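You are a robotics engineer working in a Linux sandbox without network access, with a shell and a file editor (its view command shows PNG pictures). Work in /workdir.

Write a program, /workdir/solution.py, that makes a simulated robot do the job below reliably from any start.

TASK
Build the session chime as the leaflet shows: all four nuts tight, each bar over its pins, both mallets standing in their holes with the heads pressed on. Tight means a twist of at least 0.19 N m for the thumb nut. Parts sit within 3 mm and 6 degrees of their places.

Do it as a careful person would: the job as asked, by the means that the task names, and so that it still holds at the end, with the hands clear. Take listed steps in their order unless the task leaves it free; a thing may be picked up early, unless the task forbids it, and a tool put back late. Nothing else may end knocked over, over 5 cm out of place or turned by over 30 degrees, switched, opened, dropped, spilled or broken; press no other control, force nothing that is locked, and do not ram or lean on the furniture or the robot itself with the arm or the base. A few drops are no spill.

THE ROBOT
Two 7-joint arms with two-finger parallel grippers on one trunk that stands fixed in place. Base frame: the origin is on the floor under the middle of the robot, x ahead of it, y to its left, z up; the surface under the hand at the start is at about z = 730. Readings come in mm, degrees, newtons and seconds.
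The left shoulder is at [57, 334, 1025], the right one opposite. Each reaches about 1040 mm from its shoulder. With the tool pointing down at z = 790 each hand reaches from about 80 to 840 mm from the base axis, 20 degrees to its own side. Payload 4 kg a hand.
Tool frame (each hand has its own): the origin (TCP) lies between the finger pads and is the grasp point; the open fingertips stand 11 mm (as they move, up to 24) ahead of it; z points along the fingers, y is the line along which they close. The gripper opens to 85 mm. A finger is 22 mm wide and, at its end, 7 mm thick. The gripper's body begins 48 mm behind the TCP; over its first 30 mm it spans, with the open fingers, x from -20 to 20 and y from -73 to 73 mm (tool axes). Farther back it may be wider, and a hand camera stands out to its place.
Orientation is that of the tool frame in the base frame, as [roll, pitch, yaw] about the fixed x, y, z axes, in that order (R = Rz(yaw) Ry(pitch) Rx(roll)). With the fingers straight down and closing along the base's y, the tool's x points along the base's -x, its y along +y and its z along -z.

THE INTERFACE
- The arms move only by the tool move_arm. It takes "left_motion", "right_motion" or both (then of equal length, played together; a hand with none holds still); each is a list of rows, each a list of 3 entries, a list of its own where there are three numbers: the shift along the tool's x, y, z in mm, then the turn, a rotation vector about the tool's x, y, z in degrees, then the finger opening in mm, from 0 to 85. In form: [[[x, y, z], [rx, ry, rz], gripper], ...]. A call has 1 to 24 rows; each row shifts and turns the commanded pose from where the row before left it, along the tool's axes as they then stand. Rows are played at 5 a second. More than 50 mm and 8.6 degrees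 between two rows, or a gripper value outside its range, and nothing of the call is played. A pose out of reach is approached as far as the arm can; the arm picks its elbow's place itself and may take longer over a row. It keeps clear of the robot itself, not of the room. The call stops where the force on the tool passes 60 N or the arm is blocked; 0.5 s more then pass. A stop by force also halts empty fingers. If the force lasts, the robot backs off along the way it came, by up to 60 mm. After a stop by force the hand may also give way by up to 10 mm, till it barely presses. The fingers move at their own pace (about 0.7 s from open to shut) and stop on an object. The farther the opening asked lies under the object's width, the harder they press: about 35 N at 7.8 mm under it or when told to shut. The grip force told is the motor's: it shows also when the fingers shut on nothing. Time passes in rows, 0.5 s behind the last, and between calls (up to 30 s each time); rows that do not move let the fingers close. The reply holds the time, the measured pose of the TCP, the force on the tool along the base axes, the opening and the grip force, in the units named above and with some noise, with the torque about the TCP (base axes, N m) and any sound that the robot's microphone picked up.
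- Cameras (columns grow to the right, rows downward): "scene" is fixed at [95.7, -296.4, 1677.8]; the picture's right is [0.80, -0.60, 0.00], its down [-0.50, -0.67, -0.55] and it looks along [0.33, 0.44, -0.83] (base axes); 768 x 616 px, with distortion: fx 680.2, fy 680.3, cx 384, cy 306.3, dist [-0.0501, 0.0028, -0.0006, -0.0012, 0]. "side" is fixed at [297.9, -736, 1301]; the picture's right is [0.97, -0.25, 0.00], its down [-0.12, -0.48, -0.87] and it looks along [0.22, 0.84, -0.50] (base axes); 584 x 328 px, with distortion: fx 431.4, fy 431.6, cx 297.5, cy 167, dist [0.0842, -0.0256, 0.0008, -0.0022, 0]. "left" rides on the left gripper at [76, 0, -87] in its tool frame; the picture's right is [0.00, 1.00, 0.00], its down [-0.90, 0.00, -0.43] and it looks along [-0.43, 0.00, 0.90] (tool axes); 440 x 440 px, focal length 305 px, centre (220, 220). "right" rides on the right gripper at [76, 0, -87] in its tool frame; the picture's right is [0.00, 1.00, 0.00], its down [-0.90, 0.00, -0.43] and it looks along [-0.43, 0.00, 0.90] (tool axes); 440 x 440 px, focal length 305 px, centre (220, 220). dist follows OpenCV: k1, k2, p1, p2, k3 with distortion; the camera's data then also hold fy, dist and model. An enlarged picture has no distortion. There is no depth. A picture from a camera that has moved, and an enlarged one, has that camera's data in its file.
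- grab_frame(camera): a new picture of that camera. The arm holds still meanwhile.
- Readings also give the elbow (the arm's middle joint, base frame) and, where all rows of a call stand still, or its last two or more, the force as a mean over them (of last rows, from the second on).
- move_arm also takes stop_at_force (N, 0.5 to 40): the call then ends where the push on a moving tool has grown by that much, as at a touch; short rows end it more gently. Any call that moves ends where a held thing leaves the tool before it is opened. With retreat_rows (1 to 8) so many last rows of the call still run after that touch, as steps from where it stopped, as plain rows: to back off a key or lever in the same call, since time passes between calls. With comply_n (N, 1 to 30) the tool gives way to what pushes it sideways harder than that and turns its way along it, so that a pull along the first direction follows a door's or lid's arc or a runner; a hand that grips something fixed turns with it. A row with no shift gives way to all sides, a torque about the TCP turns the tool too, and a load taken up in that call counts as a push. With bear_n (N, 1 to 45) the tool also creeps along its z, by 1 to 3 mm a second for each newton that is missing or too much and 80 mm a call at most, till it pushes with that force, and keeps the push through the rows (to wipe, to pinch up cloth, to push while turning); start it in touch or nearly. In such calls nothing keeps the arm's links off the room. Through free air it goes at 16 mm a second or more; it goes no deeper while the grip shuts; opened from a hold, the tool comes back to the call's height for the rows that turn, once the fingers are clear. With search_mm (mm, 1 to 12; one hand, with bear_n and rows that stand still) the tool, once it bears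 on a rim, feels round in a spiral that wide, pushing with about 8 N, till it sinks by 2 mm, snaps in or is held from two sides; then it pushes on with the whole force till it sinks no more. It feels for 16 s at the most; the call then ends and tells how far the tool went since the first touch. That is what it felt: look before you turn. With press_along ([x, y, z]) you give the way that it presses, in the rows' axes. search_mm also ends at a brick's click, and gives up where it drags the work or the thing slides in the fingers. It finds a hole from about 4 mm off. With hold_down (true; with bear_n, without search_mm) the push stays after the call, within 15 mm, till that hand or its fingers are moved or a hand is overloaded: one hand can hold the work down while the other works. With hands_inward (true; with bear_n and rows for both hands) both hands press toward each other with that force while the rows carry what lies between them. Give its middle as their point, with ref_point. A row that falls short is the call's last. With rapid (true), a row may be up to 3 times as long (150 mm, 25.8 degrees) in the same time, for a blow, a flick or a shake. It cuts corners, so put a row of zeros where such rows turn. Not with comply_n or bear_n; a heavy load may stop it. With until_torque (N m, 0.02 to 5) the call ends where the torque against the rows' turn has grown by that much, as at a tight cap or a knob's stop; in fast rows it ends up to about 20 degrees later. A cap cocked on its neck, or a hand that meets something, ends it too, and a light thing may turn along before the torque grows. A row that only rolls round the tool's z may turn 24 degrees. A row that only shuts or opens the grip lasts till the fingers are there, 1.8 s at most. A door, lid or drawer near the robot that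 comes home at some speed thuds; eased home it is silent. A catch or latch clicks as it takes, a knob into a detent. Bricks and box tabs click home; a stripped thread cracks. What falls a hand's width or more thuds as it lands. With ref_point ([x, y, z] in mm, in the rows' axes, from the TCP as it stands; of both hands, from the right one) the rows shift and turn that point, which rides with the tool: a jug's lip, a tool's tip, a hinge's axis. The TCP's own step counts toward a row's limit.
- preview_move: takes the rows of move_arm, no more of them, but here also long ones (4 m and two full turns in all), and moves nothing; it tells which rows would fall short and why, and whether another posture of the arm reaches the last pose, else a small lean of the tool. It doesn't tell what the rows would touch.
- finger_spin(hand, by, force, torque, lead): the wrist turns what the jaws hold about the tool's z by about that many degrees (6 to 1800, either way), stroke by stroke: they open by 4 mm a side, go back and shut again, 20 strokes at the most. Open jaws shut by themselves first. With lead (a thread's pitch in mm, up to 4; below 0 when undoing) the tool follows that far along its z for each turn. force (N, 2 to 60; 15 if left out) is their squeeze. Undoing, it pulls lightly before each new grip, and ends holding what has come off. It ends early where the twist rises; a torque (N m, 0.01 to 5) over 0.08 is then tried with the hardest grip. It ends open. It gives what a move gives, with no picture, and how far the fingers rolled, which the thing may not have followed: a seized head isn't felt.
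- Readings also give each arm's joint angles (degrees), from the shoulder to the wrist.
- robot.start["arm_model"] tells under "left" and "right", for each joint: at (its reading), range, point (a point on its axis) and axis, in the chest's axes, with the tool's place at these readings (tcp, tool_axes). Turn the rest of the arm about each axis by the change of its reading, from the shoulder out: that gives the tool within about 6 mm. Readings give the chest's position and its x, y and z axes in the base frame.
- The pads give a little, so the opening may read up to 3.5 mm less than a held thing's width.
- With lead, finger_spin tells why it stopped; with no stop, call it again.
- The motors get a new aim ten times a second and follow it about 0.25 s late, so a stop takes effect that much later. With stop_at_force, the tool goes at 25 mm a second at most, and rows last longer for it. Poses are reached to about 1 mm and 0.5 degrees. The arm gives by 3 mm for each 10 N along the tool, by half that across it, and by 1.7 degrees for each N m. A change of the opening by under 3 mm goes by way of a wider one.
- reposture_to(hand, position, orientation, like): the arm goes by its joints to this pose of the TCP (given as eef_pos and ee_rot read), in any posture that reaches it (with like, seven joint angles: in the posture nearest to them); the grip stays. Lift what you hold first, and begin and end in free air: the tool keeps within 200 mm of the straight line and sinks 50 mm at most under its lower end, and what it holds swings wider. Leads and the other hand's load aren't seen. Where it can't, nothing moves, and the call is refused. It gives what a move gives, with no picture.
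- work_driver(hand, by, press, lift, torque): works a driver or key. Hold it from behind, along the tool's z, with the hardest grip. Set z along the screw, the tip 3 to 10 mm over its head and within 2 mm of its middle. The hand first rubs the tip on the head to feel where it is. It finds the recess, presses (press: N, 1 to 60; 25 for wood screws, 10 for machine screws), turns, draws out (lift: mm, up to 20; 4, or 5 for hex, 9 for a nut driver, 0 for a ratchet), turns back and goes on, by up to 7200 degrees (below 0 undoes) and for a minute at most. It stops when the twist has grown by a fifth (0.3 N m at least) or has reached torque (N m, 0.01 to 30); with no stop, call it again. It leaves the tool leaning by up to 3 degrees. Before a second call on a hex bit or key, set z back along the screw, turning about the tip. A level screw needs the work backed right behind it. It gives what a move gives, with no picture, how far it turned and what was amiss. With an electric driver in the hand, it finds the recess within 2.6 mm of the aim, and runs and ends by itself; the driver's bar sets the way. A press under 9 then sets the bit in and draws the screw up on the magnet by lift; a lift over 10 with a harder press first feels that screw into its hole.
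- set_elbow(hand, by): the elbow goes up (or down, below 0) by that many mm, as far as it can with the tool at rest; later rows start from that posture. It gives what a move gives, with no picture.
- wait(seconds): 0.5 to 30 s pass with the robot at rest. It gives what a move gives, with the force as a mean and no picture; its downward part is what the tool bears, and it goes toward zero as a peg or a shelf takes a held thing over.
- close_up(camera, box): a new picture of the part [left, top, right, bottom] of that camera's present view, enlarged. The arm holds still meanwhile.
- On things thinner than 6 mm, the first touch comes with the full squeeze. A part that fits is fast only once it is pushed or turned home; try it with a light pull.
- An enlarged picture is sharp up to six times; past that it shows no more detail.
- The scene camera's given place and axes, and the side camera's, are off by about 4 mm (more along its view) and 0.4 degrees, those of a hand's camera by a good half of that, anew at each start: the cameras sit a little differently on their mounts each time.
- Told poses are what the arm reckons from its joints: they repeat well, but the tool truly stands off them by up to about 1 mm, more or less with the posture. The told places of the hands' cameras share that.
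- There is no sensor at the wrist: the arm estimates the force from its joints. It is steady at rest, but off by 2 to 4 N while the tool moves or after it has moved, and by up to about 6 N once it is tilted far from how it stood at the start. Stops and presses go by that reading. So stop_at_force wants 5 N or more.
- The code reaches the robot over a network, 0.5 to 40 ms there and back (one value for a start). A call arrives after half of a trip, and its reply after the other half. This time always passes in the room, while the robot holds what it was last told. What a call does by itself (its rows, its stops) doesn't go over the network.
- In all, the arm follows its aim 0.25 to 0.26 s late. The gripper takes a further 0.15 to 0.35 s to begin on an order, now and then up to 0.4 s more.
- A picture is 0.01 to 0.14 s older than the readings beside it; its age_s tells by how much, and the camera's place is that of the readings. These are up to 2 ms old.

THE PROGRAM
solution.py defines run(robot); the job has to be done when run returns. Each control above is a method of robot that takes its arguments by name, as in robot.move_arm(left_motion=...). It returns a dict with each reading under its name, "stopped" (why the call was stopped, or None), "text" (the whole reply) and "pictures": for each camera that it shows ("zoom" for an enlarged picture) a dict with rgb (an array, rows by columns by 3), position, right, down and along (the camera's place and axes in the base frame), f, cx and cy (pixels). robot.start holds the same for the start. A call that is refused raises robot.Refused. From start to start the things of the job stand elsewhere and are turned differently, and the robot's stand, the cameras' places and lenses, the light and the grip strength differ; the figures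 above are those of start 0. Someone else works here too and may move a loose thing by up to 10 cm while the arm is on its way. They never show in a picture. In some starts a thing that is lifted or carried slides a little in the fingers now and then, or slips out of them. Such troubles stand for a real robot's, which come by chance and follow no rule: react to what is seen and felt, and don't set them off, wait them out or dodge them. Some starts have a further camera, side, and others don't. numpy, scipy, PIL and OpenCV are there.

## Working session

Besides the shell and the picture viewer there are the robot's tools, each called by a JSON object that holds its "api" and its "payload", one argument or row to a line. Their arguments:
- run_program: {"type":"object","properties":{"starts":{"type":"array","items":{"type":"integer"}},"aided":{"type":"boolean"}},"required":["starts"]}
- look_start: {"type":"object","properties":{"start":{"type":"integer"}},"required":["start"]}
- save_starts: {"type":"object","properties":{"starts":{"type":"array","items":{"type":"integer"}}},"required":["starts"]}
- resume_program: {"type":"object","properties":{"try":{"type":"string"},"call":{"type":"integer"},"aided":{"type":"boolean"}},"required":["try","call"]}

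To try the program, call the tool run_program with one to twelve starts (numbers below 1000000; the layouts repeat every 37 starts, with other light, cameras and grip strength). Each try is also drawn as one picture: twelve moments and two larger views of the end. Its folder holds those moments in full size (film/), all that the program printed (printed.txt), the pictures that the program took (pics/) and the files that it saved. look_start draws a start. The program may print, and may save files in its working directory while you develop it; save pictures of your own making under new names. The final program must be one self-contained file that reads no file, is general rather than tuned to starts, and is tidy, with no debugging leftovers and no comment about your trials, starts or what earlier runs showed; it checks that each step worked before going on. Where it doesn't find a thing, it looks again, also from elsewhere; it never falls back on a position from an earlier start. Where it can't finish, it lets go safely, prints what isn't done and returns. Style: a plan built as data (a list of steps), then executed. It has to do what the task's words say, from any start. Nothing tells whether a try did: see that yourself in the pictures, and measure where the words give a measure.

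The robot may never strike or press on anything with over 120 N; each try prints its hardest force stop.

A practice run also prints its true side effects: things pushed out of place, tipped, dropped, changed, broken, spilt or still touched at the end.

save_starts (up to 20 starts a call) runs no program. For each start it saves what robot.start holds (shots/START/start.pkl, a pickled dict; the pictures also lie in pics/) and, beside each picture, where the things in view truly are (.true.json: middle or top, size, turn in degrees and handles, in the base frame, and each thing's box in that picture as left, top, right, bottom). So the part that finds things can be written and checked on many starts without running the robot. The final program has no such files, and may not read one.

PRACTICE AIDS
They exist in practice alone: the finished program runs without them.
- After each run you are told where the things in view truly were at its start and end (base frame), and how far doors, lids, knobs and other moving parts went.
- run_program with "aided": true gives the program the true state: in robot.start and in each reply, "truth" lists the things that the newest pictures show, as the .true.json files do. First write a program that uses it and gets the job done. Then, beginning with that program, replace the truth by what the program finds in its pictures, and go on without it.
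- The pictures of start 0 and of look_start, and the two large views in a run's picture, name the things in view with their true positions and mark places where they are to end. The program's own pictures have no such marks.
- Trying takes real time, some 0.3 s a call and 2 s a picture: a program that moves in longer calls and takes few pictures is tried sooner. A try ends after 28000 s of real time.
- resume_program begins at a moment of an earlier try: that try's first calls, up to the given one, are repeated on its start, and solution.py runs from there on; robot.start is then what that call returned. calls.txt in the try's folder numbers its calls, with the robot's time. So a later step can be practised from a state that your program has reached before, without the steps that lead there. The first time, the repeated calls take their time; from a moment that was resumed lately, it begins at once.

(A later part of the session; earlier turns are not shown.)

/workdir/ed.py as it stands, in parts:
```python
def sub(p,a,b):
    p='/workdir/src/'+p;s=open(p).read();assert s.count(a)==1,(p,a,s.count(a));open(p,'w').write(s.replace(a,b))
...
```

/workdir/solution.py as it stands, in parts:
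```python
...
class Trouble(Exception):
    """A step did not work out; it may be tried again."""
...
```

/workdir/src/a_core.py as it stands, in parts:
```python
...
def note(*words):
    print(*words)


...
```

```bash
cd /workdir; cat src/f_job.py | sed -n 1,330p
```

```text
# ---------------------------------------------------------------- the plan

# seat: the part's pose in the box's frame. entry: how far above it the part meets its pins or hole.
# hover: the height from which the hand camera sees both the part and its place.
Step = namedtuple("Step", "title kind seat entry hover")


def make_plan(box):
    """The leaflet's steps in their order."""
    def between(a, b, height):
        return flat(*(vec(*a) + b) / 2, height, heading(vec(*b) - a))

    def from_the_left(points):
        return sorted(points, key=lambda point: -apply(box, (*point, 0))[1])

    rails = [between(*STUDS[i:i + 2], RAIL_HEIGHT) for i in (0, 2)]
    pins = [[apply(rail, (PIN_PITCH * i, 0, 0))[:2] for rail in rails] for i in range(-3, 4)]
    holes, stick_top = from_the_left(MALLET_HOLES), STICK_LENGTH - HOLE_DEPTH
    return ([Step(f"rail {i + 1}", RAIL, seat, STUD_HEIGHT, 28) for i, seat in enumerate(rails)]
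            + [Step(f"thumb nut {i + 1}", NUT, flat(*stud, RAIL_HEIGHT + NUT_HEIGHT), STUD_HEIGHT - RAIL_HEIGHT, 33)
               for i, stud in enumerate(from_the_left(STUDS))]
            + [Step(bar.name, bar, between(*pair, RAIL_HEIGHT + FELT + BAR_HEIGHT), PIN_HEIGHT - FELT, 26)
               for bar, pair in zip(BARS, pins)]
            + [Step(f"mallet stick {i + 1}", STICK, flat(*hole, stick_top), HOLE_DEPTH, 44)
               for i, hole in enumerate(holes)]
            + [Step(f"mallet head {i + 1}", HEAD, flat(*hole, stick_top - TENON + HEAD_HEIGHT), TENON, 42)
               for i, hole in enumerate(holes)])


# ---------------------------------------------------------------- the bench: what is where, and getting about

LANES = {"left": (380, 120), "right": (-360, -110)}


class Bench:
    def __init__(self, robot):
        self.arms = [Arm(robot, name) for name in ("left", "right")]
        self.views = [View(robot.start["pictures"][arm.name], arm) for arm in self.arms]
        for view in self.views:
            view.arm.table_tone = table_tone(view)
        self.box, self.box_fresh = None, False
        self.loose, self.fitted, self.homes = [], {}, []
        self.leaflet = self.fixtures = self.clutter = NOTHING
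        self.bare = self.load = None
        self.ghosts, self.failed_searches = [], 0

    def things(self):
        fitted = [Part(kind, self.box.pose @ pose) for kind, pose in self.fitted.values()]
        return [self.box] + fitted + self.loose if self.box else []

    def solids(self, without=None):
        things = [thing.solid for thing in self.things() if thing is not without]
        return np.vstack([self.leaflet, self.fixtures] + things)

    def known(self):
        return Things(self.solids(), np.vstack([NOTHING] + [thing.solid for thing in self.things()[1:]]))

    def other(self, arm):
        return self.arms[arm is self.arms[0]]

    def obstacles(self, arm, without=None):
        return np.vstack([self.solids(without), self.clutter, WALLS, posed(self.other(arm).rest, hand_solid(85))])

    def park(self, arm):
        if not arm.resting():
            self.move(arm, arm.ready)
            arm.go(arm.rest)

    def travel(self, arm, goal, opening=None):
        """Takes the hand to the goal, with the other one out of the way."""
        self.park(self.other(arm))
        if arm.resting():
            arm.go(arm.ready)
        self.move(arm, goal, opening)

    def move(self, arm, goal, opening=None):
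        load = self.load if self.load and self.load.arm is arm else None
        carried, step = (posed(load.held, load.kind.solid), 30) if load else (NOTHING, ROW_SHIFT)
        widest = max(arm.width, opening or 0)
        shapes = [np.vstack([hand_solid(round(width)), carried]) for width in (arm.width, widest)]
        goals, margin = safe_way(arm, goal, *shapes, np.vstack([self.obstacles(arm), TABLE_TOP]))
        trace_way(goals, margin)
        if margin < 0:
            arm.setbacks.append(goal)
            raise NoWay("there is no free way for the hand")
        arm.raise_elbow()
        if widest > arm.width + 5 and arm.position[2] < TABLE + 200:
            arm.go(goals.pop(0))
        arm.go(*goals, opening=opening, step=step)
        arm.raise_elbow()

    def can_look_from(self, arm, tool):
        return arm.reaches(tool, 8) and gap(posed(tool, hand_solid(85)), self.obstacles(arm)) > 25

    def look_round(self, arm, point, distance, twists, points=None, opening=85):
        """Pictures of the point from several sides, enlarged round the points if any are given."""
        azimuth, views = arm.azimuth(point), []
        for twist in twists:
            tools = (aimed(arm, point, distance + more, azimuth + share * twist, lean(azimuth, tilt))
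                     for share in (1, 0.65, 0.35) for tilt in (0, 10, -10, 20, -20, 30, 40, 50)
                     for more in (0, 60, 120))
            views += self.look_from(arm, tools, points, opening)
        return views

    def look_along(self, arm, part, points):
        """A picture that faces one end of a round part as squarely as can be."""
        azimuth = arm.azimuth(part.middle)
        tools = [aimed(arm, part.middle, 230, azimuth + twist, lean(azimuth + toward, tilt))
                 for twist, toward, tilt in itertools.product(range(-120, 121, 30), range(0, 360, 30), (20, 35))]
        facing = lambda tool: abs(unit(arm.camera(tool)[:3, 3] - part.middle) @ part.pose[:3, 2])
        return self.look_from(arm, sorted(tools, key=facing, reverse=True), points)

    def look_from(self, arm, tools, points, opening=85):
        """A list with the picture from the first of the poses that the hand can get to, or an empty one."""
        for tool in itertools.islice((tool for tool in tools if self.can_look_from(arm, tool)), 3):
            with contextlib.suppress(NoWay):
                self.travel(arm, tool, None if self.load else opening)
                view = arm.look(points)
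                dump(view, "round")
                return [view]
        return []

    def nearest_arm(self, point):
        return min(self.arms, key=lambda arm: np.linalg.norm((point - arm.shoulder)[:2]))

    # Looking round

    def scan(self, shift=0.0):
        """Pictures of the whole table from high above it."""
        views = []
        for arm in self.arms:
            outer, inner = LANES[arm.name]
            for x, y, z, tilt in ((460, outer, 1120, 4), (620, outer, 1100, 32), (620, inner, 1100, 32),
                                  (460, inner, 1120, 4)):
                self.travel(arm, frame((x + shift / 2, y - shift * arm.side, z), tool_rotation(0, lean(0, tilt))), 85)
                views.append(arm.look())
                dump(views[-1], "survey")
        return views

    def box_views(self, arm, twists):
        views = []
        for end, turns in ((-150, twists), (150, twists[::-1])):
            points = apply(self.box.pose, corners((end - 45, end + 45), (-62, 62), (0,)))
            views += self.look_round(arm, apply(self.box.pose, (end, 0, 0)), 290, turns, points, PAD_OPENING)
        return views

    def calibrate(self, arm):
        """Corrects the arm's camera by the box; returns the box's pose as that arm sees it."""
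        views = self.box_views(arm, (-80, 80))
        pads = arm.look(apply(arm.pose, corners((11,), (-28, 28), (-15, 21))), 4)
        dump(pads, "fing")
        guesses = [self.box.pose @ flat(0, 0, 0, flip) for flip in (0, 180)]
        fits = [[fit([view], box_edges, guess, (10, 10, 0, 0, 0, 0), 1.5, (8, 8, 4, 0.3, 0.3, 1.5)) for view in views]
                for guess in guesses]
        flip = np.argmax([sum(share for _, share in way) for way in fits])
        good = [(view, pose) for view, (pose, share) in zip(views, fits[flip]) if share > 0.6]
        log("calibration", arm.name, [[round(float(fit[1]), 2) for fit in way] for way in fits])
        if len(good) < 2:
            raise Trouble("the box is not where it was seen")
        return fit_mount(arm, pads, good, guesses[flip])

    def survey(self, shift=0.0):
        """Finds the box, calibrates both hands on it and takes stock of the parts."""
        self.views += self.scan(shift)
        pose, share = find_box(self.views)
        if share < 0.25:
            raise Trouble("the box was not found")
        self.box = Part(BOX, pose)
        self.take_stock()
        seen = {}
        for arm in self.arms[::-1]:
            seen[arm] = self.box.pose = self.calibrate(arm)
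        along = sum(pose[:3, 0] for pose in seen.values())
        self.box.pose = flat(*np.mean([pose[:2, 3] for pose in seen.values()], 0), TABLE + BOX_HEIGHT, heading(along))
        for arm, pose in seen.items():
            arm.correct(pose[:3, 3] - self.box.pose[:3, 3])
            log("box", arm.name, show(pose), "bias", arm.bias.round(2))
        self.take_stock()
        if len(self.loose) < sum(KIT.values()) or not len(self.leaflet):
            self.views += self.scan(shift + 70)
            self.take_stock()

    def take_stock(self):
        self.loose, chart = find_parts(self.views, WORK_AREA, KIT, self.box.solid)
        self.homes = [(part.kind, part.pose) for part in self.loose]
        self.leaflet, self.fixtures = find_leaflet(self.views, chart, self.box), supports(self.loose)
        self.clutter, self.bare = find_clutter(self.views, chart, self.solids())
        log("stock", len(self.loose), [(p.kind.name[:4], *p.pose[:3, 3].round().astype(int).tolist(), round(float(p.merit), 2)) for p in self.loose])
        dump_state(self)

    def search(self, kind, point):
        """Looks for a part that is not where it was: round the point first, then all over the table.

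        A search that fails makes the next one look from other places, and at more of what it glimpses.
        """
        point, variation = vec(*point[:2], TABLE), wrap(43 * self.failed_searches, 70)
        twists = vec(-105, 0, 105) + variation
        views = self.look_round(self.nearest_arm(point), point, 400, twists)
        near = (point[0] - 260, point[0] + 260, point[1] - 260, point[1] + 260)
        part, share = self.examine(self.suspects(views, near, kind, point), twists)
        if share < kind.sure + 0.12:
            farther = self.suspects(views + self.scan(2 * abs(variation)), WORK_AREA, kind, point)
            part, share = best_of([(part, share), self.examine(farther, twists)])
        if share < kind.sure:
            self.failed_searches += 1
            raise Trouble(f"a {kind.name} was not found")
        self.loose.append(part)
        if share > kind.sure + 0.12:
            # A part that was overlooked at first has counted as clutter till now.
            axes = self.clutter * np.r_[1, 1, 1, 0, 0, np.ones(10)]
            self.clutter = self.clutter[[gap(axis[None], part.solid) > 5 for axis in axes]]

    def suspects(self, views, area, kind, point):
        """What the pictures show that may be the lost part, the likeliest first."""
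        if not views:
            return []
        alike = [thing.solid for thing in self.things() if thing.kind is kind or {thing.kind, kind} == {NUT, HEAD}]
        ignored = np.vstack([self.leaflet[:1], self.fixtures if kind is RAIL else NOTHING] + alike)
        everything = np.vstack([ignored] + [thing.solid for thing in self.things()])
        things, places = self.known(), glimpses(views, area, kind, [ignored, everything])
        fits = [locate(near, kind, place, things) for place in places[:12 + 6 * min(self.failed_searches, 3)]
                if (near := views_of(views, place[:3, 3], 3))]
        # A part that slips out as it is lifted often falls back to where it was.
        fits += [trace_part(near, kind, pose, things) for home, pose in self.homes
                 if home is kind and (near := views_of(views, pose[:3, 3], 3))]
        if kind is STICK:
            # A standing stick hardly shows from above, so it is tried all round the point as well.
            places += [frame(point + shift) for shift in corners(*[range(-108, 109, 18)] * 2, (0,))]
        fits += standing(views, kind, places, things) if kind.round else []

        def doubt(part, share):
            false_alarms = sum(math.dist(part.middle, ghost) < 15 for ghost in self.ghosts)
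            return math.dist(part.middle, point) / 2000 + 0.15 * false_alarms - share

        chosen = []
        for part, share in sorted(fits, key=lambda pair: doubt(*pair)):
            if share > 0.2: log("suspect %.2f" % share, part.middle.round(), "tilt %.0f" % angle_between(part.pose[:3, 2], UP))
            if share > 0.5 * kind.sure and all(math.dist(part.middle, other.middle) > 15 for other in chosen):
                chosen.append(part)
        return chosen

    def examine(self, suspects, twists):
        """Takes a close look at the first suspects; returns the best of them and the share of its edges found."""
        best = None, 0
        for suspect in suspects[:3]:
            kind = suspect.kind
            size = 14 + np.linalg.norm(kind.corners[0] * (1, 1, 0.75))
            spot = apply(suspect.pose, (0, 0, -kind.height * (0.75 if kind is STICK else 0.5)))
            arm, points = self.nearest_arm(spot), spot + size * corners((-0.8, 0.8), (-0.8, 0.8), (0,))
            near = self.look_round(arm, spot, 200 + size / 2, twists, points)
            if len(near) < 2:
                continue
            place = flat(*spot, heading(suspect.pose[:, 2 if kind.round else 0]))
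            dump_locate(near, kind, place, self.solids())
            things = self.known()
            part, share = best_of([trace_part(near, kind, suspect.pose, things), locate(near, kind, place, things)])
            if kind in BARS:
                part.pose = face_up(near, part)
            if kind is HEAD and share > kind.sure:
                part.pose = bore_down(near + (self.look_along(arm, part, points) if 55 < part.tilt < 125 else []), part)
            log("LOCATE", kind.name, "%.2f" % share, show(part.pose), "middle", part.middle.round(1), "tilt %.0f" % angle_between(part.pose[:3, 2], UP))
            best = best_of([best, (part, share)])
            if share > kind.sure + 0.12:
                break
            self.ghosts.append(suspect.middle)
        return best

    # The box

    def chime_edges(self):
        """The model of the box with the parts that are fitted to it."""
        parts = [Part(BOX, np.eye(4))] + [Part(kind, pose) for kind, pose in self.fitted.values()]

        @functools.lru_cache(None)
        def edges(*eye):
            rows = []
            for part in parts:
                own = turned(part.kind.edges, part.pose)(vec(*eye))
                others = np.vstack([NOTHING] + [other.solid for other in parts[1:] if other is not part])
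                if part.kind in (BOX, RAIL):
                    rows.append(own[~shaded(own[:, :3], vec(*eye), others)])
            return np.vstack(rows)
        return lambda eye: edges(*np.round(eye / 5) * 5)

    def box_in(self, view, hidden):
        """The box's pose as this close picture shows it."""
        pose, share = fit([view], self.chime_edges(), self.box.pose, (4, 4, 0, 0, 0, 0), 1.0,
                          (1.0, 1.0, 0.25, 0, 0, 0.15), hidden)
        log("box check %.2f" % share, show(inv(self.box.pose) @ pose))
        if not self.box_fresh and (share < BOX.sure or math.dist(pose[:3, 3], self.box.pose[:3, 3]) > 1.8):
            raise BoxMoved("the box is not where it was")
        return pose if share > BOX.sure else self.box.pose

    def find_box_again(self, arm):
        """Measures the box's pose anew; returns the pictures of it."""
        views = self.look_round(arm, self.box.pose[:3, 3], 330, (-60, 60))
        model = self.chime_edges()
        load = self.load
        hidden = np.vstack([NOTHING] + [posed(view.tool @ load.held, load.kind.solid) for view in views if load])
        guesses = [sweep(views, model, self.box.pose @ flat(x, y, 0, yaw), (36, 36, 0, 0, 0, 4), 4, hidden)
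                   for x, y, yaw in corners((0, -70, 70), (0, -70, 70), (0, -9, 9, -18, 18))]
        pose, share = best_of(refine(views, model, guess, (5, 5, 0.25, 0, 0, 3), 5, hidden) for guess in guesses)
        log("BOX AGAIN %.2f" % share, show(inv(self.box.pose) @ pose))
        if share > 0.4:
            self.box.pose = flat(*pose[:2, 3], TABLE + BOX_HEIGHT, heading(pose[:, 0]))
            self.box_fresh = True
        return views


# ---------------------------------------------------------------- the work

class Load:
    """A part in a hand, with its pose in the tool's frame and the pose from which it was taken."""

    def __init__(self, arm, kind, held, origin):
        self.arm, self.kind, self.held, self.origin = arm, kind, held, origin
        self.probes = PROBES[:6 if kind.round else None]

    @property
    def pose(self):
        return self.arm.pose @ self.held

    def in_hand(self):
        return self.kind.grip - 5 < self.arm.width < self.kind.grip + 7


NUT_TORQUE, LEAST_TORQUE, NUT_PITCH, NUT_TURN = 0.27, 0.2, 1.0, 2150.0
TRIES = 16
```

```bash
cd /workdir; sed -n 330,570p src/f_job.py; grep -n "merit" src/*.py | head -20; diff -r src src_v10
```

```text
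TRIES = 16
# Where a part does not go in at once, it is tried a little beside: along, across and turned.
PROBES = [(0, 0, 0), (0, 0, 0), (1.6, 0, 0), (-1.6, 0, 0), (0, 1.6, 0), (0, -1.6, 0), (0, 0, 0.6), (0, 0, -0.6)]


class Builder(Bench):
    def __init__(self, robot):
        super().__init__(robot)
        self.missing, self.last_seen, self.pulled_from, self.tight = [], {}, [], {}

    def get_ready(self):
        """Surveys the table, from other places if need be; False if that does not succeed."""
        for shift in (0, 70, -60):
            try:
                for arm in self.arms:
                    if not shift:
                        arm.reposture(arm.ready)
                    arm.unwind()
                self.survey(shift)
                return True
            except Trouble as trouble:
                note(f"survey: {trouble}")
        return False

    def withdraw(self):
        """Puts back what is still held and takes both hands out of the way."""
        for action in [self.put_back] + [functools.partial(self.park, arm) for arm in self.arms]:
            for _ in range(3):
                try:
                    action()
                    break
                except Trouble as trouble:
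                    note(f"withdrawing: {trouble}")
                    with contextlib.suppress(Trouble):
                        self.back_off()

    def back_off(self):
        """Draws a hand that stands among the things back along its axis, by feel."""
        for arm in self.arms:
            if arm.position[2] < TABLE + 260:
                arm.feel(-40 * arm.aim[:3, 2], step=4)

    def work_through(self, steps):
        """Carries out the steps in their order; returns the titles of those that are left undone."""
        return [step.title for step in itertools.dropwhile(self.carry_out, steps)]

    def carry_out(self, step):
        """Works at the step till its part is seen in its place; False if that does not come about."""
        trouble = None
        for _ in range(TRIES):
            try:
                if trouble:
                    trouble, last = None, trouble
                    self.recover(step, last)
                if step.title not in self.fitted:
                    if not self.load:
                        self.fetch(step)
                    if self.goal_for(self.load, step)[0] is None:
                        self.set_down(step)
                        continue
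                    self.place(step)
                self.inspect(step)
                self.ghosts, self.failed_searches = [], 0
                return True
            except Trouble as new:
                note(f"{step.title}: {new}")
                trouble = new
        return False

    def recover(self, step, trouble):
        load = self.load
        if load and not load.in_hand():
            self.missing.append((load.kind.base, load.pose[:3, 3]))
            self.load = None
        if isinstance(trouble, NoWay):
            self.back_off()
        for arm in self.arms:
            arm.unwind()
        if isinstance(trouble, BoxMoved):
            self.find_box_again(load.arm)
        elif self.load and load.kind is not STICK:
            self.set_down(step)

    def fetch(self, step):
        self.restock(step.kind)
        grip = self.choose_grip(step)
        if grip is None:
            self.pull_nearer(step.kind)
            raise Trouble(f"the {step.kind.name} had to be pulled into reach")
        self.pick_up(grip)

    def restock(self, kind):
        """Looks for the parts that were lost, and for one of this kind if none is known."""
        while self.missing:
            lost, point = self.missing.pop()
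            self.last_seen[lost] = point
            self.search(lost, point)
        if all(part.kind is not kind for part in self.loose):
            self.search(kind, self.last_seen.get(kind, self.box.pose[:3, 3]))

    # Choosing

    def goal_for(self, load, step):
        """The pose in which the load can be put on its seat as it is held, or None; and the cost."""
        slant = angle_between(load.held[:3, 2], -UP)
        # A nut has to spin about the tool's axis, and the camera has to see the foot of a stick.
        awkward = {NUT: slant > 3 or np.hypot(*load.held[:2, 3]) > 1.8, STICK: slant > STICK_SLANT + 8}.get(step.kind)
        if load.kind is not step.kind or awkward:
            return None, np.inf
        return placing(load.arm, step.kind, load.held, self.box.pose @ step.seat, step.hover, self.obstacles(load.arm))

    def detour(self, grip, crowded):
        """The cost of putting the part down again: righted, nearer to upright, or where it is easier to get at."""
        kind, ways = grip.kind, layings(grip.kind, grip.held, 4)
        if not ways:
            return np.inf
        tilt = ways[0][0]
        if kind is STICK:
            return 150 if tilt > 45 else np.inf
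        if tilt < kind.rights or tilt < ON_ITS_SIDE < grip.part.tilt - 15:
            return 45 + tilt
        return 200 if crowded or tilt > 150 else np.inf

    def choose_grip(self, step):
        goal, slot = apply(self.box.pose, step.seat[:3, 3]), heading(self.box.pose[:, 0])
        parts = [part for part in self.loose if part.kind is step.kind]
        options = [(cost + 0.02 * np.linalg.norm(part.middle - goal) - 100 * part.strayed, (arm, part, *way))
                   for part in parts for arm in self.arms for cost, *way in approaches(arm, part, slot)]
        obstacles = functools.lru_cache(None)(self.obstacles)
        crowded = [part for part in parts if part.strayed and gap(part.solid, self.solids(part), 60) < 50]

        def extra_cost(option, bound):
            grip = Grip(*option)
            cost = grip.cost()
            if cost < bound:
                cost += crowding(room(grip.tool, grip.opening, obstacles(grip.arm, grip.part)))
            if cost < bound:
                load = Load(grip.arm, grip.kind, grip.held, grip.tool @ grip.held)
                cost += min(self.goal_for(load, step)[1], self.detour(grip, grip.part in crowded))
            return cost

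        option, cost = cheapest(options, extra_cost)
        if option is None:
            return None
        grip = Grip(*option)
        log("GRIP", step.title, grip.arm.name, show(grip.part.pose), "cost %.0f tilt %.0f roll %.0f skew %.0f bite %.1f off %.0f shy %.1f of %d left %.0f" % (cost, angle_between(grip.tool[:3, 2], -UP), grip.roll, grip.skew, grip.bite, option[3], option[4], len(options), [*layings(grip.kind, grip.held, 4), [-1]][0][0]))
        return grip

    # Picking up

    def sight(self, arm, part, reach):
        """Measures a loose part from close by."""
        view = arm.look(apply(part.pose, part.kind.corners), reach + 5)
        dump(view, "sight", (part.kind.name, part.pose))
        pose, share = match([view], part, reach, 1.0, self.solids(part))
        log("sight %.2f" % share, show(inv(part.pose) @ pose))
        if share < part.kind.sure * (0.7 if part.strayed else 1):
            raise Trouble(f"the {part.kind.name} is not where it was")
        part.pose = pose

    def pull_nearer(self, kind):
        """Drags a part that cannot be gripped where it lies a little way."""
        parts = [part for part in self.loose if part.kind is kind]
        options = [(cost, (arm, part, *way)) for part in parts if part.strayed or part.on_table
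                   for arm in self.arms for cost, *way in pullings(arm, part)]
        obstacles, prospects = functools.lru_cache(None)(self.obstacles), {}

        def extra_cost(option, bound):
            arm, part, _, first, last, after = option
            cost = posture_cost(arm, shifted(first, LIFT * UP)) / 3
            others, moved = obstacles(arm, part), Part(kind, after, strayed=True)
            between = shifted(after, (part.middle - moved.middle) / 2)
            now, midway, spare = [gap(posed(shifted(pose, 3 * UP), kind.solid), others, 50)
                                  for pose in (part.pose, between, after)]
            if min(spare, midway + 4) < min(2, now - 1):
                return np.inf
            cost += 0.3 * (50 - spare) + 40 * sum(np.abs(after - pose).max() < 15 and after[:3, 0] @ pose[:3, 0] > 0.98
                                                  for pose in self.pulled_from)
            if cost < bound:
                poses = [shifted(first, LIFT * UP), first, *arm.path(first, last, 25), shifted(last, LIFT * UP)]
                cost += crowding(min(room(pose, 0, others, (0,)) for pose in poses), 0.5)
            if cost < bound:
                key = (arm, *np.round(moved.middle / 12), round(heading(after[:, 0]) / 8))
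                if key not in prospects:
                    prospects[key] = grippable(arm, moved, others)
                cost += 0 if prospects[key] else 45
            return cost

        option, _ = cheapest(options, extra_cost)
        if option is None:
            # What cannot be reached may have been seen wrongly, so it is looked for anew.
            self.loose = [part for part in self.loose if part not in parts]
            self.ghosts += [part.middle for part in parts]
            raise Trouble(f"no {kind.name} can be reached")
        arm, part, hooked, first, last, after = option
        log("PULL", kind.name, arm.name, show(part.pose), "tilt %.0f" % angle_between(first[:3, 2], -UP), first[:3, 3].round(), last[:3, 3].round(), hooked, show(after))
        self.travel(arm, shifted(first, LIFT * UP), 0)
        self.loose.remove(part)
        self.pulled_from.append(part.pose)
        self.missing.append((kind, after[:3, 3]))
        arm.settle(shifted(first, 6 * UP), [(0, 0, 20)], 1.5)
        touched = arm.feel((first[2, 3] - arm.position[2] - (0 if hooked else 11)) * UP, step=1.5)
        # A hook has to come down freely behind the part, pressing fingertips have to meet its top.
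        if touched != hooked:
            pressed = (arm.position[2] - first[2, 3] - 1.5) * touched * UP
            stroke = [first, first, *arm.path(first, last, 4), last]
            arm.play([shifted(pose, pressed) for pose in stroke], stop_at_force=30)
        arm.go(shifted(arm.aim, LIFT * UP), step=10)

    def pick_up(self, grip):
        arm, part, kind = grip.arm, grip.part, grip.kind
        self.travel(arm, backed(grip.tool, kind.depth + LOOK_OVER), grip.opening)
        try:
            self.grasp(grip)
        except Trouble:
            self.load = None
            self.missing.append((part.kind, part.middle))
            arm.setbacks.append(grip.tool)
            arm.grip(grip.opening)
            arm.go(backed(arm.aim, kind.depth + 14))
            raise
        finally:
            self.loose.remove(part)
        arm.go(shifted(arm.aim, (LIFT - 12) * UP), step=12)
        self.measure_load(slide=6 + 0.3 * grip.skew)

    def grasp(self, grip):
        """Closes in on the part under the hand camera's eye, grips it and lifts it free."""
        arm, part, kind = grip.arm, grip.part, grip.kind
        self.sight(arm, part, 8)
        standoff = kind.depth + 14
        arm.go(backed(part.pose @ grip.relative, standoff), step=20)
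        self.sight(arm, part, 3)
        tool = part.pose @ grip.relative
        arm.settle(backed(tool, standoff), [(0, 0, 20)], 0.45 if kind is NUT else 0.9)
        arm.close_in(tool)
        self.sight(arm, part, 2)
        origin = part.pose @ grip.relative @ grip.held
        self.load = Load(arm, kind, inv(arm.pose) @ origin, origin)
        arm.grip(0)
        if not self.load.in_hand():
src/b_vision.py:276:    merit = np.sqrt(middle) * (middle >= left) * (middle > right) * np.exp(-(steps[1:-1] / reach) ** 2)
src/b_vision.py:277:    best = (np.arange(len(rows)), merit.argmax(1))
src/b_vision.py:280:    return offsets, saturate(middle[best]) * (merit[best] > 0)
src/d_find.py:131:    for merit, part in sorted(sightings, key=lambda sighting: -sighting[0]):
src/d_find.py:134:        clear = merit > {NUT: 0.45, STICK: 0.45, HEAD: 0.38}.get(part.kind, 0.3)
src/d_find.py:137:            part.merit = merit  # dev
src/f_job.py:190:        log("stock", len(self.loose), [(p.kind.name[:4], *p.pose[:3, 3].round().astype(int).tolist(), round(float(p.merit), 2)) for p in self.loose])
diff -r src/a_core.py src_v10/a_core.py
173,174c173,174
< # A wall may stand close on the left, so the elbows keep within this distance from the middle.
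< ELBOW_ROOM = 485.0
---
> # Walls may stand beside the table, so elbows and hands keep within these distances from its middle.
> ELBOW_ROOM, HAND_ROOM = 485.0, 560.0
diff -r src/c_parts.py src_v10/c_parts.py
14c14
< BOTTLE_HEIGHT, PAD_OPENING = 66.0, 40.0
---
> PAD_OPENING = 40.0
16,17c16
< # The hands keep between the wall on the left and the end of what their cameras survey on the right.
< WALLS = np.vstack([block((-300, 1300), ys, (0, 2000)) for ys in ((560, 1000), (-1000, -700))])
---
> WALLS = np.vstack([block((-300, 1300), side * vec(HAND_ROOM, 1000), (0, 2000)) for side in (-1, 1)])
diff -r src/d_find.py src_v10/d_find.py
5c5
< WORK_AREA = (180, 1100, -700, 700)
---
> WORK_AREA = (180, 1100, -620, 700)
134c134
<         clear = merit > {NUT: 0.45, STICK: 0.45, HEAD: 0.38}.get(part.kind, 0.3)
---
>         clear = merit > (0.45 if part.kind in (NUT, STICK) else 0.3)
164c164
<     return point[0] > 215 and -610 < point[1] < 510
---
>     return point[0] > 215 and abs(point[1]) < HAND_ROOM - 70
327c327
<             height = 330 if large[here.max()] else BOTTLE_HEIGHT
---
>             height = 330 if large[here.max()] else 105
```

```bash
cd /workdir; cat > /tmp/e.py <<'E'
from ed import *
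sub('d_find.py','HEAD: 0.38}','HEAD: 0.35}')
sub('f_job.py','TRIES = 16\n','TRIES, SEARCHES = 16, 5\n')
sub('f_job.py','''                note(f"{step.title}: {new}")
                trouble = new
        return False
''','''                note(f"{step.title}: {new}")
                trouble = new
            if self.failed_searches >= SEARCHES:
                break
        return False
''')
sub('f_job.py','''            self.ghosts += [part.middle for part in parts]
            raise Trouble(f"no {kind.name} can be reached")''','''            self.ghosts += [part.middle for part in parts]
            self.failed_searches += 1
            raise Trouble(f"no {kind.name} can be reached")''')
E
PYTHONPATH=. python3 /tmp/e.py; ./fin; python3 unused.py solution.py; awk 'length>120' solution.py; wc -l solution.py; python3 -c "import solution"; grep -n "HAND_ROOM\|log(\|dump" solution.py; rm -rf src_v11; cp -r src src_v11; nproc; sed -n 120,170p src/d_find.py
```

```text
2418 lines
unused local leaflet_edges _eye
unused local pad_edges _eye
unused def run
undefined set()
2417 solution.py
433:        self.tone = np.log(self.rgb.astype(np.float32) + 14)
2
            if kind.round and not on_bench(place[:3, 3]):
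                continue
            near = views_of(views, place[:3, 3])
            stand = posed(flat(*place[:2, 3], TABLE), block((-20, 20), (-20, 20), (0, STAND_HEIGHT * (kind is STICK))))
            reach, step = (12, 2) if kind is RAIL else (6, 1.5)
            fits = [match(near, Part(kind, flat(*place[:2, 3], top, heading(place[:, 0]))), reach, step, stand)
                    for top in resting_heights(kind)]
            pose, share = best_of(fits)
            alone = 0.6 + 0.4 * low.bare_round(pose[:3, 3], 29) if kind in (NUT, HEAD) else 1
            sightings.append((share * alone * contrast ** 0.3, Part(kind, pose)))
    parts = []
    for merit, part in sorted(sightings, key=lambda sighting: -sighting[0]):
        others = np.vstack([taken] + [other.solid for other in parts])
        missing = wanted[part.kind] - sum(other.kind is part.kind for other in parts)
        clear = merit > {NUT: 0.45, STICK: 0.45, HEAD: 0.35}.get(part.kind, 0.3)
        if clear and missing and gap(posed(part.pose, block((-4, 4), (-4, 4), (-20, 20))), others) > 0:
            parts.append(part)
            part.merit = merit  # dev
    find_parts.all = sightings  # dev
    return parts, low


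def glimpses(views, area, kind, blinds):
    """Places, the likeliest first, where a part may lie. Each of the blinds is a solid that is ignored in its turn."""
    ranked = []
    for ignored in blinds:
        places = []
        for level in TABLE + vec(8, 24, 42, 58):
            chart = Chart(views, area, level, ignored)
            places += chart.proposals(kind, 6 if kind.round else 2)
            if kind is STICK:
                places += chart.patches(black, 70, 10, np.arange(0, 180, 10), (-90, 90), 5)
            if kind is RAIL:
                places += chart.patches(beech, 320, 14, np.arange(0, 180, 2), (-90, 90), 2)
        ranked += enumerate(place for _, place in sorted(places, key=lambda pair: -pair[0]))
    chosen = []
    for _, place in sorted(ranked, key=lambda pair: pair[0]):
        apart = [np.abs((inv(place) @ other)[:3, 3]) for other in chosen]
        if on_bench(place[:3, 3]) and not any(x < 12 + kind.length / 6 and y < 12 and z < 20 for x, y, z in apart):
            chosen.append(place)
    return chosen


def on_bench(point):
    return point[0] > 215 and -610 < point[1] < 510


def attitudes(kind):
    """The ways in which a fallen part may lie, as poses round what was glimpsed of it; and the spans to search."""
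    middle = frame((0, 0, kind.height * (0.75 if kind is STICK else 0.5)))
    if kind is STICK:
```

{"api": "run_program", "payload": {
  "starts": [30,31,32,33,34,35,36,59],
  "aided": false
}}

```text
start 30: the program ran to its end; ended at 1563 s after 494 calls; force stops 0; side effects: none; picture: runs/032_start30/film.png
truly, at the start (base frame, mm): sound box middle [573.0, 26.0, 758.0], turned -87.0 degrees; pin rail middle [702.0, 48.0, 743.0], turned -87.0 degrees; pin rail middle [761.0, 51.0, 743.0], turned -87.0 degrees; red bar middle [668.0, 337.0, 747.0], turned 7.0 degrees; orange bar middle [793.0, 352.0, 747.0], turned 7.0 degrees; yellow bar middle [585.0, 326.0, 747.0], turned 7.0 degrees; green bar middle [835.0, 357.0, 747.0], turned 7.0 degrees; blue bar middle [710.0, 342.0, 747.0], turned 7.0 degrees; purple bar middle [627.0, 332.0, 747.0], turned 7.0 degrees; pink bar middle [752.0, 347.0, 747.0], turned 7.0 degrees; mallet stick middle [691.0, -205.0, 809.0], turned 83.0 degrees; mallet stick middle [741.0, -211.0, 809.0], turned 83.0 degrees; thumb nut middle [567.0, -251.0, 737.0], turned 55.0 degrees; thumb nut middle [408.0, -24.0, 737.0], turned 102.0 degrees; thumb nut middle [445.0, 33.0, 737.0], turned 71.0 degrees; thumb nut middle [799.0, -320.0, 737.0], turned 20.0 degrees
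truly, at the end (base frame, mm): sound box middle [574.0, 25.0, 758.0], turned -87.0 degrees; pin rail middle [609.0, 45.0, 779.0], turned -90.0 degrees; pin rail middle [537.0, 41.0, 779.0], turned -84.0 degrees; red bar middle [567.0, 151.0, 783.0], turned 93.0 degrees; orange bar middle [570.0, 115.0, 783.0], turned 93.0 degrees; yellow bar middle [571.0, 78.0, 783.0], turned 93.0 degrees; green bar middle [573.0, 44.0, 783.0], turned 93.0 degrees; blue bar middle [575.0, 7.0, 783.0], turned -87.0 degrees; purple bar middle [577.0, -28.0, 783.0], turned 93.0 degrees; pink bar middle [580.0, -65.0, 783.0], turned -87.0 degrees; mallet stick middle [614.0, -142.0, 815.0], turned 120.0 degrees; mallet stick middle [553.0, -145.0, 815.0], turned 51.0 degrees; thumb nut middle [609.0, -101.0, 785.0], turned 103.0 degrees; thumb nut middle [521.0, 186.0, 785.0], turned 146.0 degrees; thumb nut middle [607.0, 191.0, 785.0], turned 32.0 degrees; thumb nut middle [554.0, -104.0, 785.0], turned 56.0 degrees
green bar: the left arm was stopped (stopped in row 4 (left hand): the held thing left the tool; the commanded pose is now the measured one)
The chime is built.

start 31: the program ran to its end; ended at 1517 s after 463 calls; force stops 0; side effects: none; picture: runs/032_start31/film.png
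truly, at the start (base frame, mm): sound box middle [590.0, 77.0, 758.0], turned -93.0 degrees; pin rail middle [426.0, 168.0, 743.0], turned -88.0 degrees; pin rail middle [716.0, 26.0, 743.0], turned 80.0 degrees; red bar middle [578.0, 360.0, 747.0], turned 0.0 degrees; orange bar middle [704.0, 360.0, 747.0], turned 0.0 degrees; yellow bar middle [494.0, 360.0, 747.0], turned 0.0 degrees; green bar middle [746.0, 360.0, 747.0], turned 0.0 degrees; blue bar middle [620.0, 360.0, 747.0], turned 0.0 degrees; purple bar middle [536.0, 360.0, 747.0], turned 0.0 degrees; pink bar middle [846.0, 357.0, 733.0], turned 95.0 degrees; mallet stick middle [626.0, -227.0, 809.0], turned 94.0 degrees; mallet stick middle [676.0, -223.0, 809.0], turned 94.0 degrees; thumb nut middle [472.0, -324.0, 737.0], turned 77.0 degrees; thumb nut middle [802.0, -252.0, 737.0], turned -148.0 degrees; thumb nut middle [486.0, -190.0, 737.0], turned 94.0 degrees; thumb nut middle [342.0, 101.0, 737.0], turned 164.0 degrees
truly, at the end (base frame, mm): sound box middle [590.0, 77.0, 758.0], turned -94.0 degrees; pin rail middle [626.0, 93.0, 779.0], turned -97.0 degrees; pin rail middle [555.0, 97.0, 779.0], turned 89.0 degrees; red bar middle [597.0, 204.0, 783.0], turned -94.0 degrees; orange bar middle [596.0, 167.0, 783.0], turned -94.0 degrees; yellow bar middle [593.0, 131.0, 783.0], turned -94.0 degrees; green bar middle [591.0, 96.0, 783.0], turned -94.0 degrees; blue bar middle [588.0, 60.0, 783.0], turned -94.0 degrees; purple bar middle [586.0, 23.0, 783.0], turned -93.0 degrees; pink bar middle [584.0, -12.0, 783.0], turned 86.0 degrees; mallet stick middle [549.0, -89.0, 815.0], turned 154.0 degrees; mallet stick middle [609.0, -93.0, 815.0], turned 95.0 degrees; thumb nut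 middle [554.0, -48.0, 785.0], turned 77.0 degrees; thumb nut middle [609.0, -52.0, 785.0], turned -162.0 degrees; thumb nut middle [644.0, 238.0, 785.0], turned 166.0 degrees; thumb nut middle [557.0, 244.0, 785.0], turned 134.0 degrees
The chime is built.

start 32: the program ran to its end; ended at 1780 s after 495 calls; force stops 0; side effects: none; picture: runs/032_start32/film.png
truly, at the start (base frame, mm): sound box middle [440.0, 74.0, 758.0], turned 81.0 degrees; pin rail middle [624.0, 123.0, 743.0], turned -91.0 degrees; pin rail middle [705.0, 170.0, 743.0], turned 101.0 degrees; red bar middle [445.0, 401.0, 747.0], turned -10.0 degrees; orange bar middle [569.0, 379.0, 747.0], turned -10.0 degrees; yellow bar middle [362.0, 416.0, 747.0], turned -10.0 degrees; green bar middle [610.0, 372.0, 747.0], turned -10.0 degrees; blue bar middle [486.0, 394.0, 747.0], turned -10.0 degrees; purple bar middle [403.0, 408.0, 747.0], turned -10.0 degrees; pink bar middle [870.0, 363.0, 733.0], turned -179.0 degrees; mallet stick middle [624.0, -187.0, 809.0], turned 117.0 degrees; mallet stick middle [669.0, -164.0, 809.0], turned 117.0 degrees; thumb nut middle [464.0, -241.0, 737.0], turned 94.0 degrees; thumb nut middle [627.0, -86.0, 737.0], turned -130.0 degrees; thumb nut middle [747.0, -153.0, 737.0], turned -154.0 degrees; thumb nut middle [509.0, -319.0, 737.0], turned 166.0 degrees
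truly, at the end (base frame, mm): sound box middle [441.0, 72.0, 758.0], turned 81.0 degrees; pin rail middle [403.0, 59.0, 779.0], turned -102.0 degrees; pin rail middle [474.0, 48.0, 779.0], turned 84.0 degrees; red bar middle [422.0, -53.0, 783.0], turned -99.0 degrees; orange bar middle [428.0, -18.0, 783.0], turned -99.0 degrees; yellow bar middle [433.0, 17.0, 783.0], turned -99.0 degrees; green bar middle [439.0, 53.0, 783.0], turned -99.0 degrees; blue bar middle [445.0, 88.0, 783.0], turned -99.0 degrees; purple bar middle [449.0, 124.0, 783.0], turned -99.0 degrees; pink bar middle [456.0, 160.0, 783.0], turned -99.0 degrees; mallet stick middle [497.0, 234.0, 815.0], turned 154.0 degrees; mallet stick middle [438.0, 243.0, 815.0], turned 127.0 degrees; thumb nut middle [488.0, 194.0, 785.0], turned 68.0 degrees; thumb nut middle [434.0, 202.0, 785.0], turned -174.0 degrees; thumb nut middle [458.0, -97.0, 785.0], turned -95.0 degrees; thumb nut middle [372.0, -83.0, 785.0], turned -178.0 degrees
red bar: the box is not where it was
pink bar: the pink bar had to be pulled into reach
The chime is built.

start 33: the program ran to its end; ended at 1482 s after 452 calls; force stops 0; side effects: none; picture: runs/032_start33/film.png
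truly, at the start (base frame, mm): sound box middle [572.0, 72.0, 758.0], turned -90.0 degrees; pin rail middle [380.0, 41.0, 743.0], turned 93.0 degrees; pin rail middle [686.0, 81.0, 743.0], turned 97.0 degrees; red bar middle [523.0, 392.0, 747.0], turned 8.0 degrees; orange bar middle [647.0, 410.0, 747.0], turned 8.0 degrees; yellow bar middle [439.0, 380.0, 747.0], turned 8.0 degrees; green bar middle [689.0, 416.0, 747.0], turned 8.0 degrees; blue bar middle [564.0, 398.0, 747.0], turned 8.0 degrees; purple bar middle [481.0, 386.0, 747.0], turned 8.0 degrees; pink bar middle [820.0, 396.0, 733.0], turned -149.0 degrees; mallet stick middle [574.0, -165.0, 809.0], turned 82.0 degrees; mallet stick middle [624.0, -172.0, 809.0], turned 82.0 degrees; thumb nut middle [455.0, -171.0, 737.0], turned 127.0 degrees; thumb nut middle [778.0, -306.0, 737.0], turned -17.0 degrees; thumb nut middle [452.0, -221.0, 737.0], turned 28.0 degrees; thumb nut middle [566.0, -241.0, 737.0], turned -6.0 degrees
truly, at the end (base frame, mm): sound box middle [571.0, 70.0, 758.0], turned -90.0 degrees; pin rail middle [607.0, 89.0, 779.0], turned 87.0 degrees; pin rail middle [535.0, 89.0, 779.0], turned 93.0 degrees; red bar middle [572.0, 198.0, 783.0], turned 90.0 degrees; orange bar middle [571.0, 162.0, 783.0], turned 90.0 degrees; yellow bar middle [571.0, 126.0, 783.0], turned 90.0 degrees; green bar middle [571.0, 90.0, 783.0], turned 90.0 degrees; blue bar middle [570.0, 53.0, 783.0], turned 90.0 degrees; purple bar middle [571.0, 16.0, 783.0], turned 90.0 degrees; pink bar middle [571.0, -19.0, 783.0], turned -90.0 degrees; mallet stick middle [540.0, -98.0, 815.0], turned 138.0 degrees; mallet stick middle [600.0, -98.0, 815.0], turned 50.0 degrees; thumb nut middle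 [528.0, 235.0, 785.0], turned 160.0 degrees; thumb nut middle [598.0, -57.0, 785.0], turned 34.0 degrees; thumb nut middle [615.0, 235.0, 785.0], turned 90.0 degrees; thumb nut middle [543.0, -57.0, 785.0], turned 34.0 degrees
mallet stick 1: the box is not where it was
The chime is built.

start 34: the program ran to its end; ended at 1596 s after 497 calls; force stops 0; side effects: none; picture: runs/032_start34/film.png
truly, at the start (base frame, mm): sound box middle [630.0, 71.0, 758.0], turned -96.0 degrees; pin rail middle [750.0, 113.0, 743.0], turned 94.0 degrees; pin rail middle [822.0, -17.0, 743.0], turned -92.0 degrees; red bar middle [604.0, 370.0, 747.0], turned -1.0 degrees; orange bar middle [730.0, 367.0, 747.0], turned -1.0 degrees; yellow bar middle [520.0, 371.0, 747.0], turned -1.0 degrees; green bar middle [772.0, 366.0, 747.0], turned -1.0 degrees; blue bar middle [646.0, 369.0, 747.0], turned -1.0 degrees; purple bar middle [562.0, 371.0, 747.0], turned -1.0 degrees; pink bar middle [688.0, 368.0, 747.0], turned -1.0 degrees; mallet stick middle [608.0, -204.0, 809.0], turned 75.0 degrees; mallet stick middle [657.0, -217.0, 809.0], turned 75.0 degrees; thumb nut middle [479.0, 49.0, 737.0], turned 94.0 degrees; thumb nut middle [782.0, -324.0, 737.0], turned 163.0 degrees; thumb nut middle [761.0, -209.0, 737.0], turned 163.0 degrees; thumb nut middle [868.0, -255.0, 737.0], turned -126.0 degrees
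truly, at the end (base frame, mm): sound box middle [630.0, 69.0, 758.0], turned -96.0 degrees; pin rail middle [667.0, 84.0, 779.0], turned 81.0 degrees; pin rail middle [597.0, 91.0, 779.0], turned -93.0 degrees; red bar middle [644.0, 195.0, 783.0], turned -96.0 degrees; orange bar middle [640.0, 159.0, 783.0], turned -96.0 degrees; yellow bar middle [636.0, 123.0, 783.0], turned -96.0 degrees; green bar middle [633.0, 87.0, 783.0], turned -96.0 degrees; blue bar middle [628.0, 52.0, 783.0], turned -96.0 degrees; purple bar middle [625.0, 15.0, 783.0], turned -96.0 degrees; pink bar middle [621.0, -21.0, 783.0], turned -96.0 degrees; mallet stick middle [582.0, -95.0, 815.0], turned 85.0 degrees; mallet stick middle [642.0, -101.0, 815.0], turned 58.0 degrees; thumb nut middle [604.0, 237.0, 785.0], turned 51.0 degrees; thumb nut middle [589.0, -54.0, 785.0], turned -163.0 degrees; thumb nut middle [690.0, 228.0, 785.0], turned -106.0 degrees; thumb nut middle [644.0, -60.0, 785.0], turned -99.0 degrees
red bar: the box is not where it was
The chime is built.

start 35: the program ran to its end; ended at 1480 s after 455 calls; force stops 0; side effects: none; picture: runs/032_start35/film.png
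truly, at the start (base frame, mm): sound box middle [571.0, -45.0, 758.0], turned -90.0 degrees; pin rail middle [416.0, -58.0, 743.0], turned -105.0 degrees; pin rail middle [759.0, -49.0, 743.0], turned -82.0 degrees; red bar middle [634.0, 276.0, 747.0], turned 22.0 degrees; orange bar middle [751.0, 323.0, 747.0], turned 22.0 degrees; yellow bar middle [557.0, 244.0, 747.0], turned 22.0 degrees; green bar middle [790.0, 339.0, 747.0], turned 22.0 degrees; blue bar middle [673.0, 292.0, 747.0], turned 22.0 degrees; purple bar middle [596.0, 260.0, 747.0], turned 22.0 degrees; pink bar middle [712.0, 307.0, 747.0], turned 22.0 degrees; mallet stick middle [718.0, -263.0, 809.0], turned 79.0 degrees; mallet stick middle [767.0, -273.0, 809.0], turned 79.0 degrees; thumb nut middle [624.0, -415.0, 737.0], turned 148.0 degrees; thumb nut middle [616.0, -290.0, 737.0], turned -147.0 degrees; thumb nut middle [669.0, -184.0, 737.0], turned 2.0 degrees; thumb nut middle [741.0, -363.0, 737.0], turned -99.0 degrees
truly, at the end (base frame, mm): sound box middle [571.0, -45.0, 758.0], turned -90.0 degrees; pin rail middle [607.0, -26.0, 779.0], turned -93.0 degrees; pin rail middle [535.0, -26.0, 779.0], turned -87.0 degrees; red bar middle [571.0, 82.0, 783.0], turned 90.0 degrees; orange bar middle [572.0, 47.0, 783.0], turned 90.0 degrees; yellow bar middle [572.0, 11.0, 783.0], turned 90.0 degrees; green bar middle [571.0, -25.0, 783.0], turned 90.0 degrees; blue bar middle [571.0, -62.0, 783.0], turned 90.0 degrees; purple bar middle [571.0, -98.0, 783.0], turned 90.0 degrees; pink bar middle [571.0, -134.0, 783.0], turned 90.0 degrees; mallet stick middle [541.0, -213.0, 815.0], turned 57.0 degrees; mallet stick middle [601.0, -213.0, 815.0], turned 69.0 degrees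; thumb nut middle [599.0, -172.0, 785.0], turned -135.0 degrees; thumb nut middle [615.0, 119.0, 785.0], turned -140.0 degrees; thumb nut middle [528.0, 120.0, 785.0], turned 25.0 degrees; thumb nut middle [543.0, -172.0, 785.0], turned -75.0 degrees
The chime is built.

start 36: the program ran to its end; ended at 1751 s after 552 calls; force stops 0; side effects: none; picture: runs/032_start36/film.png
truly, at the start (base frame, mm): sound box middle [652.0, 15.0, 758.0], turned -91.0 degrees; pin rail middle [766.0, 72.0, 743.0], turned -92.0 degrees; pin rail middle [819.0, 27.0, 743.0], turned -91.0 degrees; red bar middle [622.0, 356.0, 747.0], turned -13.0 degrees; orange bar middle [745.0, 328.0, 747.0], turned -13.0 degrees; yellow bar middle [541.0, 375.0, 747.0], turned -13.0 degrees; green bar middle [786.0, 319.0, 747.0], turned -13.0 degrees; blue bar middle [663.0, 347.0, 747.0], turned -13.0 degrees; purple bar middle [581.0, 366.0, 747.0], turned -13.0 degrees; pink bar middle [470.0, 97.0, 733.0], turned 62.0 degrees; mallet stick middle [650.0, -237.0, 809.0], turned 66.0 degrees; mallet stick middle [695.0, -257.0, 809.0], turned 66.0 degrees; thumb nut middle [497.0, -81.0, 737.0], turned -76.0 degrees; thumb nut middle [537.0, 7.0, 737.0], turned -73.0 degrees; thumb nut middle [804.0, -389.0, 737.0], turned 59.0 degrees; thumb nut middle [842.0, -225.0, 737.0], turned -48.0 degrees
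truly, at the end (base frame, mm): sound box middle [652.0, 16.0, 758.0], turned -91.0 degrees; pin rail middle [688.0, 35.0, 779.0], turned -94.0 degrees; pin rail middle [617.0, 36.0, 779.0], turned -88.0 degrees; red bar middle [655.0, 144.0, 783.0], turned -91.0 degrees; orange bar middle [654.0, 108.0, 783.0], turned -91.0 degrees; yellow bar middle [654.0, 72.0, 783.0], turned -91.0 degrees; green bar middle [652.0, 36.0, 783.0], turned -91.0 degrees; blue bar middle [653.0, -1.0, 783.0], turned -91.0 degrees; purple bar middle [652.0, -37.0, 783.0], turned -91.0 degrees; pink bar middle [652.0, -73.0, 783.0], turned 89.0 degrees; mallet stick middle [619.0, -152.0, 815.0], turned 115.0 degrees; mallet stick middle [679.0, -153.0, 815.0], turned 118.0 degrees; thumb nut middle [697.0, 180.0, 785.0], turned -113.0 degrees; thumb nut middle [611.0, 181.0, 785.0], turned -125.0 degrees; thumb nut middle [622.0, -111.0, 785.0], turned 12.0 degrees; thumb nut middle [678.0, -111.0, 785.0], turned -33.0 degrees
thumb nut 3: the right arm was stopped (stopped in row 13 (right hand): the held thing left the tool; the commanded pose is now the measured one)
thumb nut 4: there is no free way for the hand
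The chime is built.

start 59: the program ran to its end; ended at 1757 s after 534 calls; force stops 0; side effects: none; picture: runs/032_start59/film.png
truly, at the start (base frame, mm): sound box middle [457.0, 35.0, 758.0], turned 62.0 degrees; pin rail middle [691.0, 64.0, 743.0], turned -86.0 degrees; pin rail middle [762.0, 86.0, 743.0], turned -88.0 degrees; red bar middle [504.0, 402.0, 747.0], turned -25.0 degrees; orange bar middle [618.0, 349.0, 747.0], turned -25.0 degrees; yellow bar middle [427.0, 437.0, 747.0], turned -25.0 degrees; green bar middle [656.0, 332.0, 747.0], turned -25.0 degrees; blue bar middle [542.0, 385.0, 747.0], turned -25.0 degrees; purple bar middle [466.0, 420.0, 747.0], turned -25.0 degrees; pink bar middle [794.0, 328.0, 733.0], turned -104.0 degrees; mallet stick middle [665.0, -147.0, 809.0], turned 83.0 degrees; mallet stick middle [715.0, -153.0, 809.0], turned 83.0 degrees; thumb nut middle [558.0, -383.0, 737.0], turned 50.0 degrees; thumb nut middle [494.0, -269.0, 737.0], turned 81.0 degrees; thumb nut middle [776.0, -244.0, 737.0], turned 45.0 degrees; thumb nut middle [682.0, -242.0, 737.0], turned -144.0 degrees
truly, at the end (base frame, mm): sound box middle [457.0, 35.0, 758.0], turned 62.0 degrees; pin rail middle [417.0, 35.0, 779.0], turned -121.0 degrees; pin rail middle [480.0, 2.0, 779.0], turned -115.0 degrees; red bar middle [398.0, -77.0, 783.0], turned -118.0 degrees; orange bar middle [415.0, -46.0, 783.0], turned -118.0 degrees; yellow bar middle [432.0, -14.0, 783.0], turned -118.0 degrees; green bar middle [448.0, 18.0, 783.0], turned -118.0 degrees; blue bar middle [466.0, 49.0, 783.0], turned -118.0 degrees; purple bar middle [482.0, 82.0, 783.0], turned -118.0 degrees; pink bar middle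 [499.0, 113.0, 783.0], turned -117.0 degrees; mallet stick middle [509.0, 198.0, 815.0], turned 113.0 degrees; mallet stick middle [562.0, 170.0, 815.0], turned -85.0 degrees; thumb nut middle [342.0, -90.0, 785.0], turned 104.0 degrees; thumb nut middle [492.0, 160.0, 785.0], turned 124.0 degrees; thumb nut middle [418.0, -131.0, 785.0], turned 94.0 degrees; thumb nut middle [541.0, 134.0, 785.0], turned -95.0 degrees
mallet stick 2: the stick is not where it was
The chime is built.
```

```bash
cd /workdir; cp solution.py final_v11.py; for s in 30 31 32 33 34 35 36 59; do echo == $s; cat runs/032_start$s/printed.txt; ls runs/032_start$s/film | tail -3; done; python3 - <<'E'
from PIL import Image
im=Image.open('runs/032_start30/film.png'); print(im.size)
E
```

```text
== 30
green bar: the left arm was stopped (stopped in row 4 (left hand): the held thing left the tool; the commanded pose is now the measured one)
The chime is built.
09_1035s.png
10_1279s.png
11_1563s.png
== 31
The chime is built.
09_959s.png
10_1274s.png
11_1517s.png
== 32
red bar: the box is not where it was
pink bar: the pink bar had to be pulled into reach
The chime is built.
09_1133s.png
10_1576s.png
11_1780s.png
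== 33
mallet stick 1: the box is not where it was
The chime is built.
09_956s.png
10_1194s.png
11_1482s.png
== 34
red bar: the box is not where it was
The chime is built.
09_1070s.png
10_1339s.png
11_1596s.png
== 35
The chime is built.
09_995s.png
10_1238s.png
11_1480s.png
== 36
thumb nut 3: the right arm was stopped (stopped in row 13 (right hand): the held thing left the tool; the commanded pose is now the measured one)
thumb nut 4: there is no free way for the hand
The chime is built.
09_1014s.png
10_1531s.png
11_1751s.png
== 59
mallet stick 2: the stick is not where it was
The chime is built.
09_1166s.png
10_1455s.png
11_1757s.png
(1280, 1000)
```

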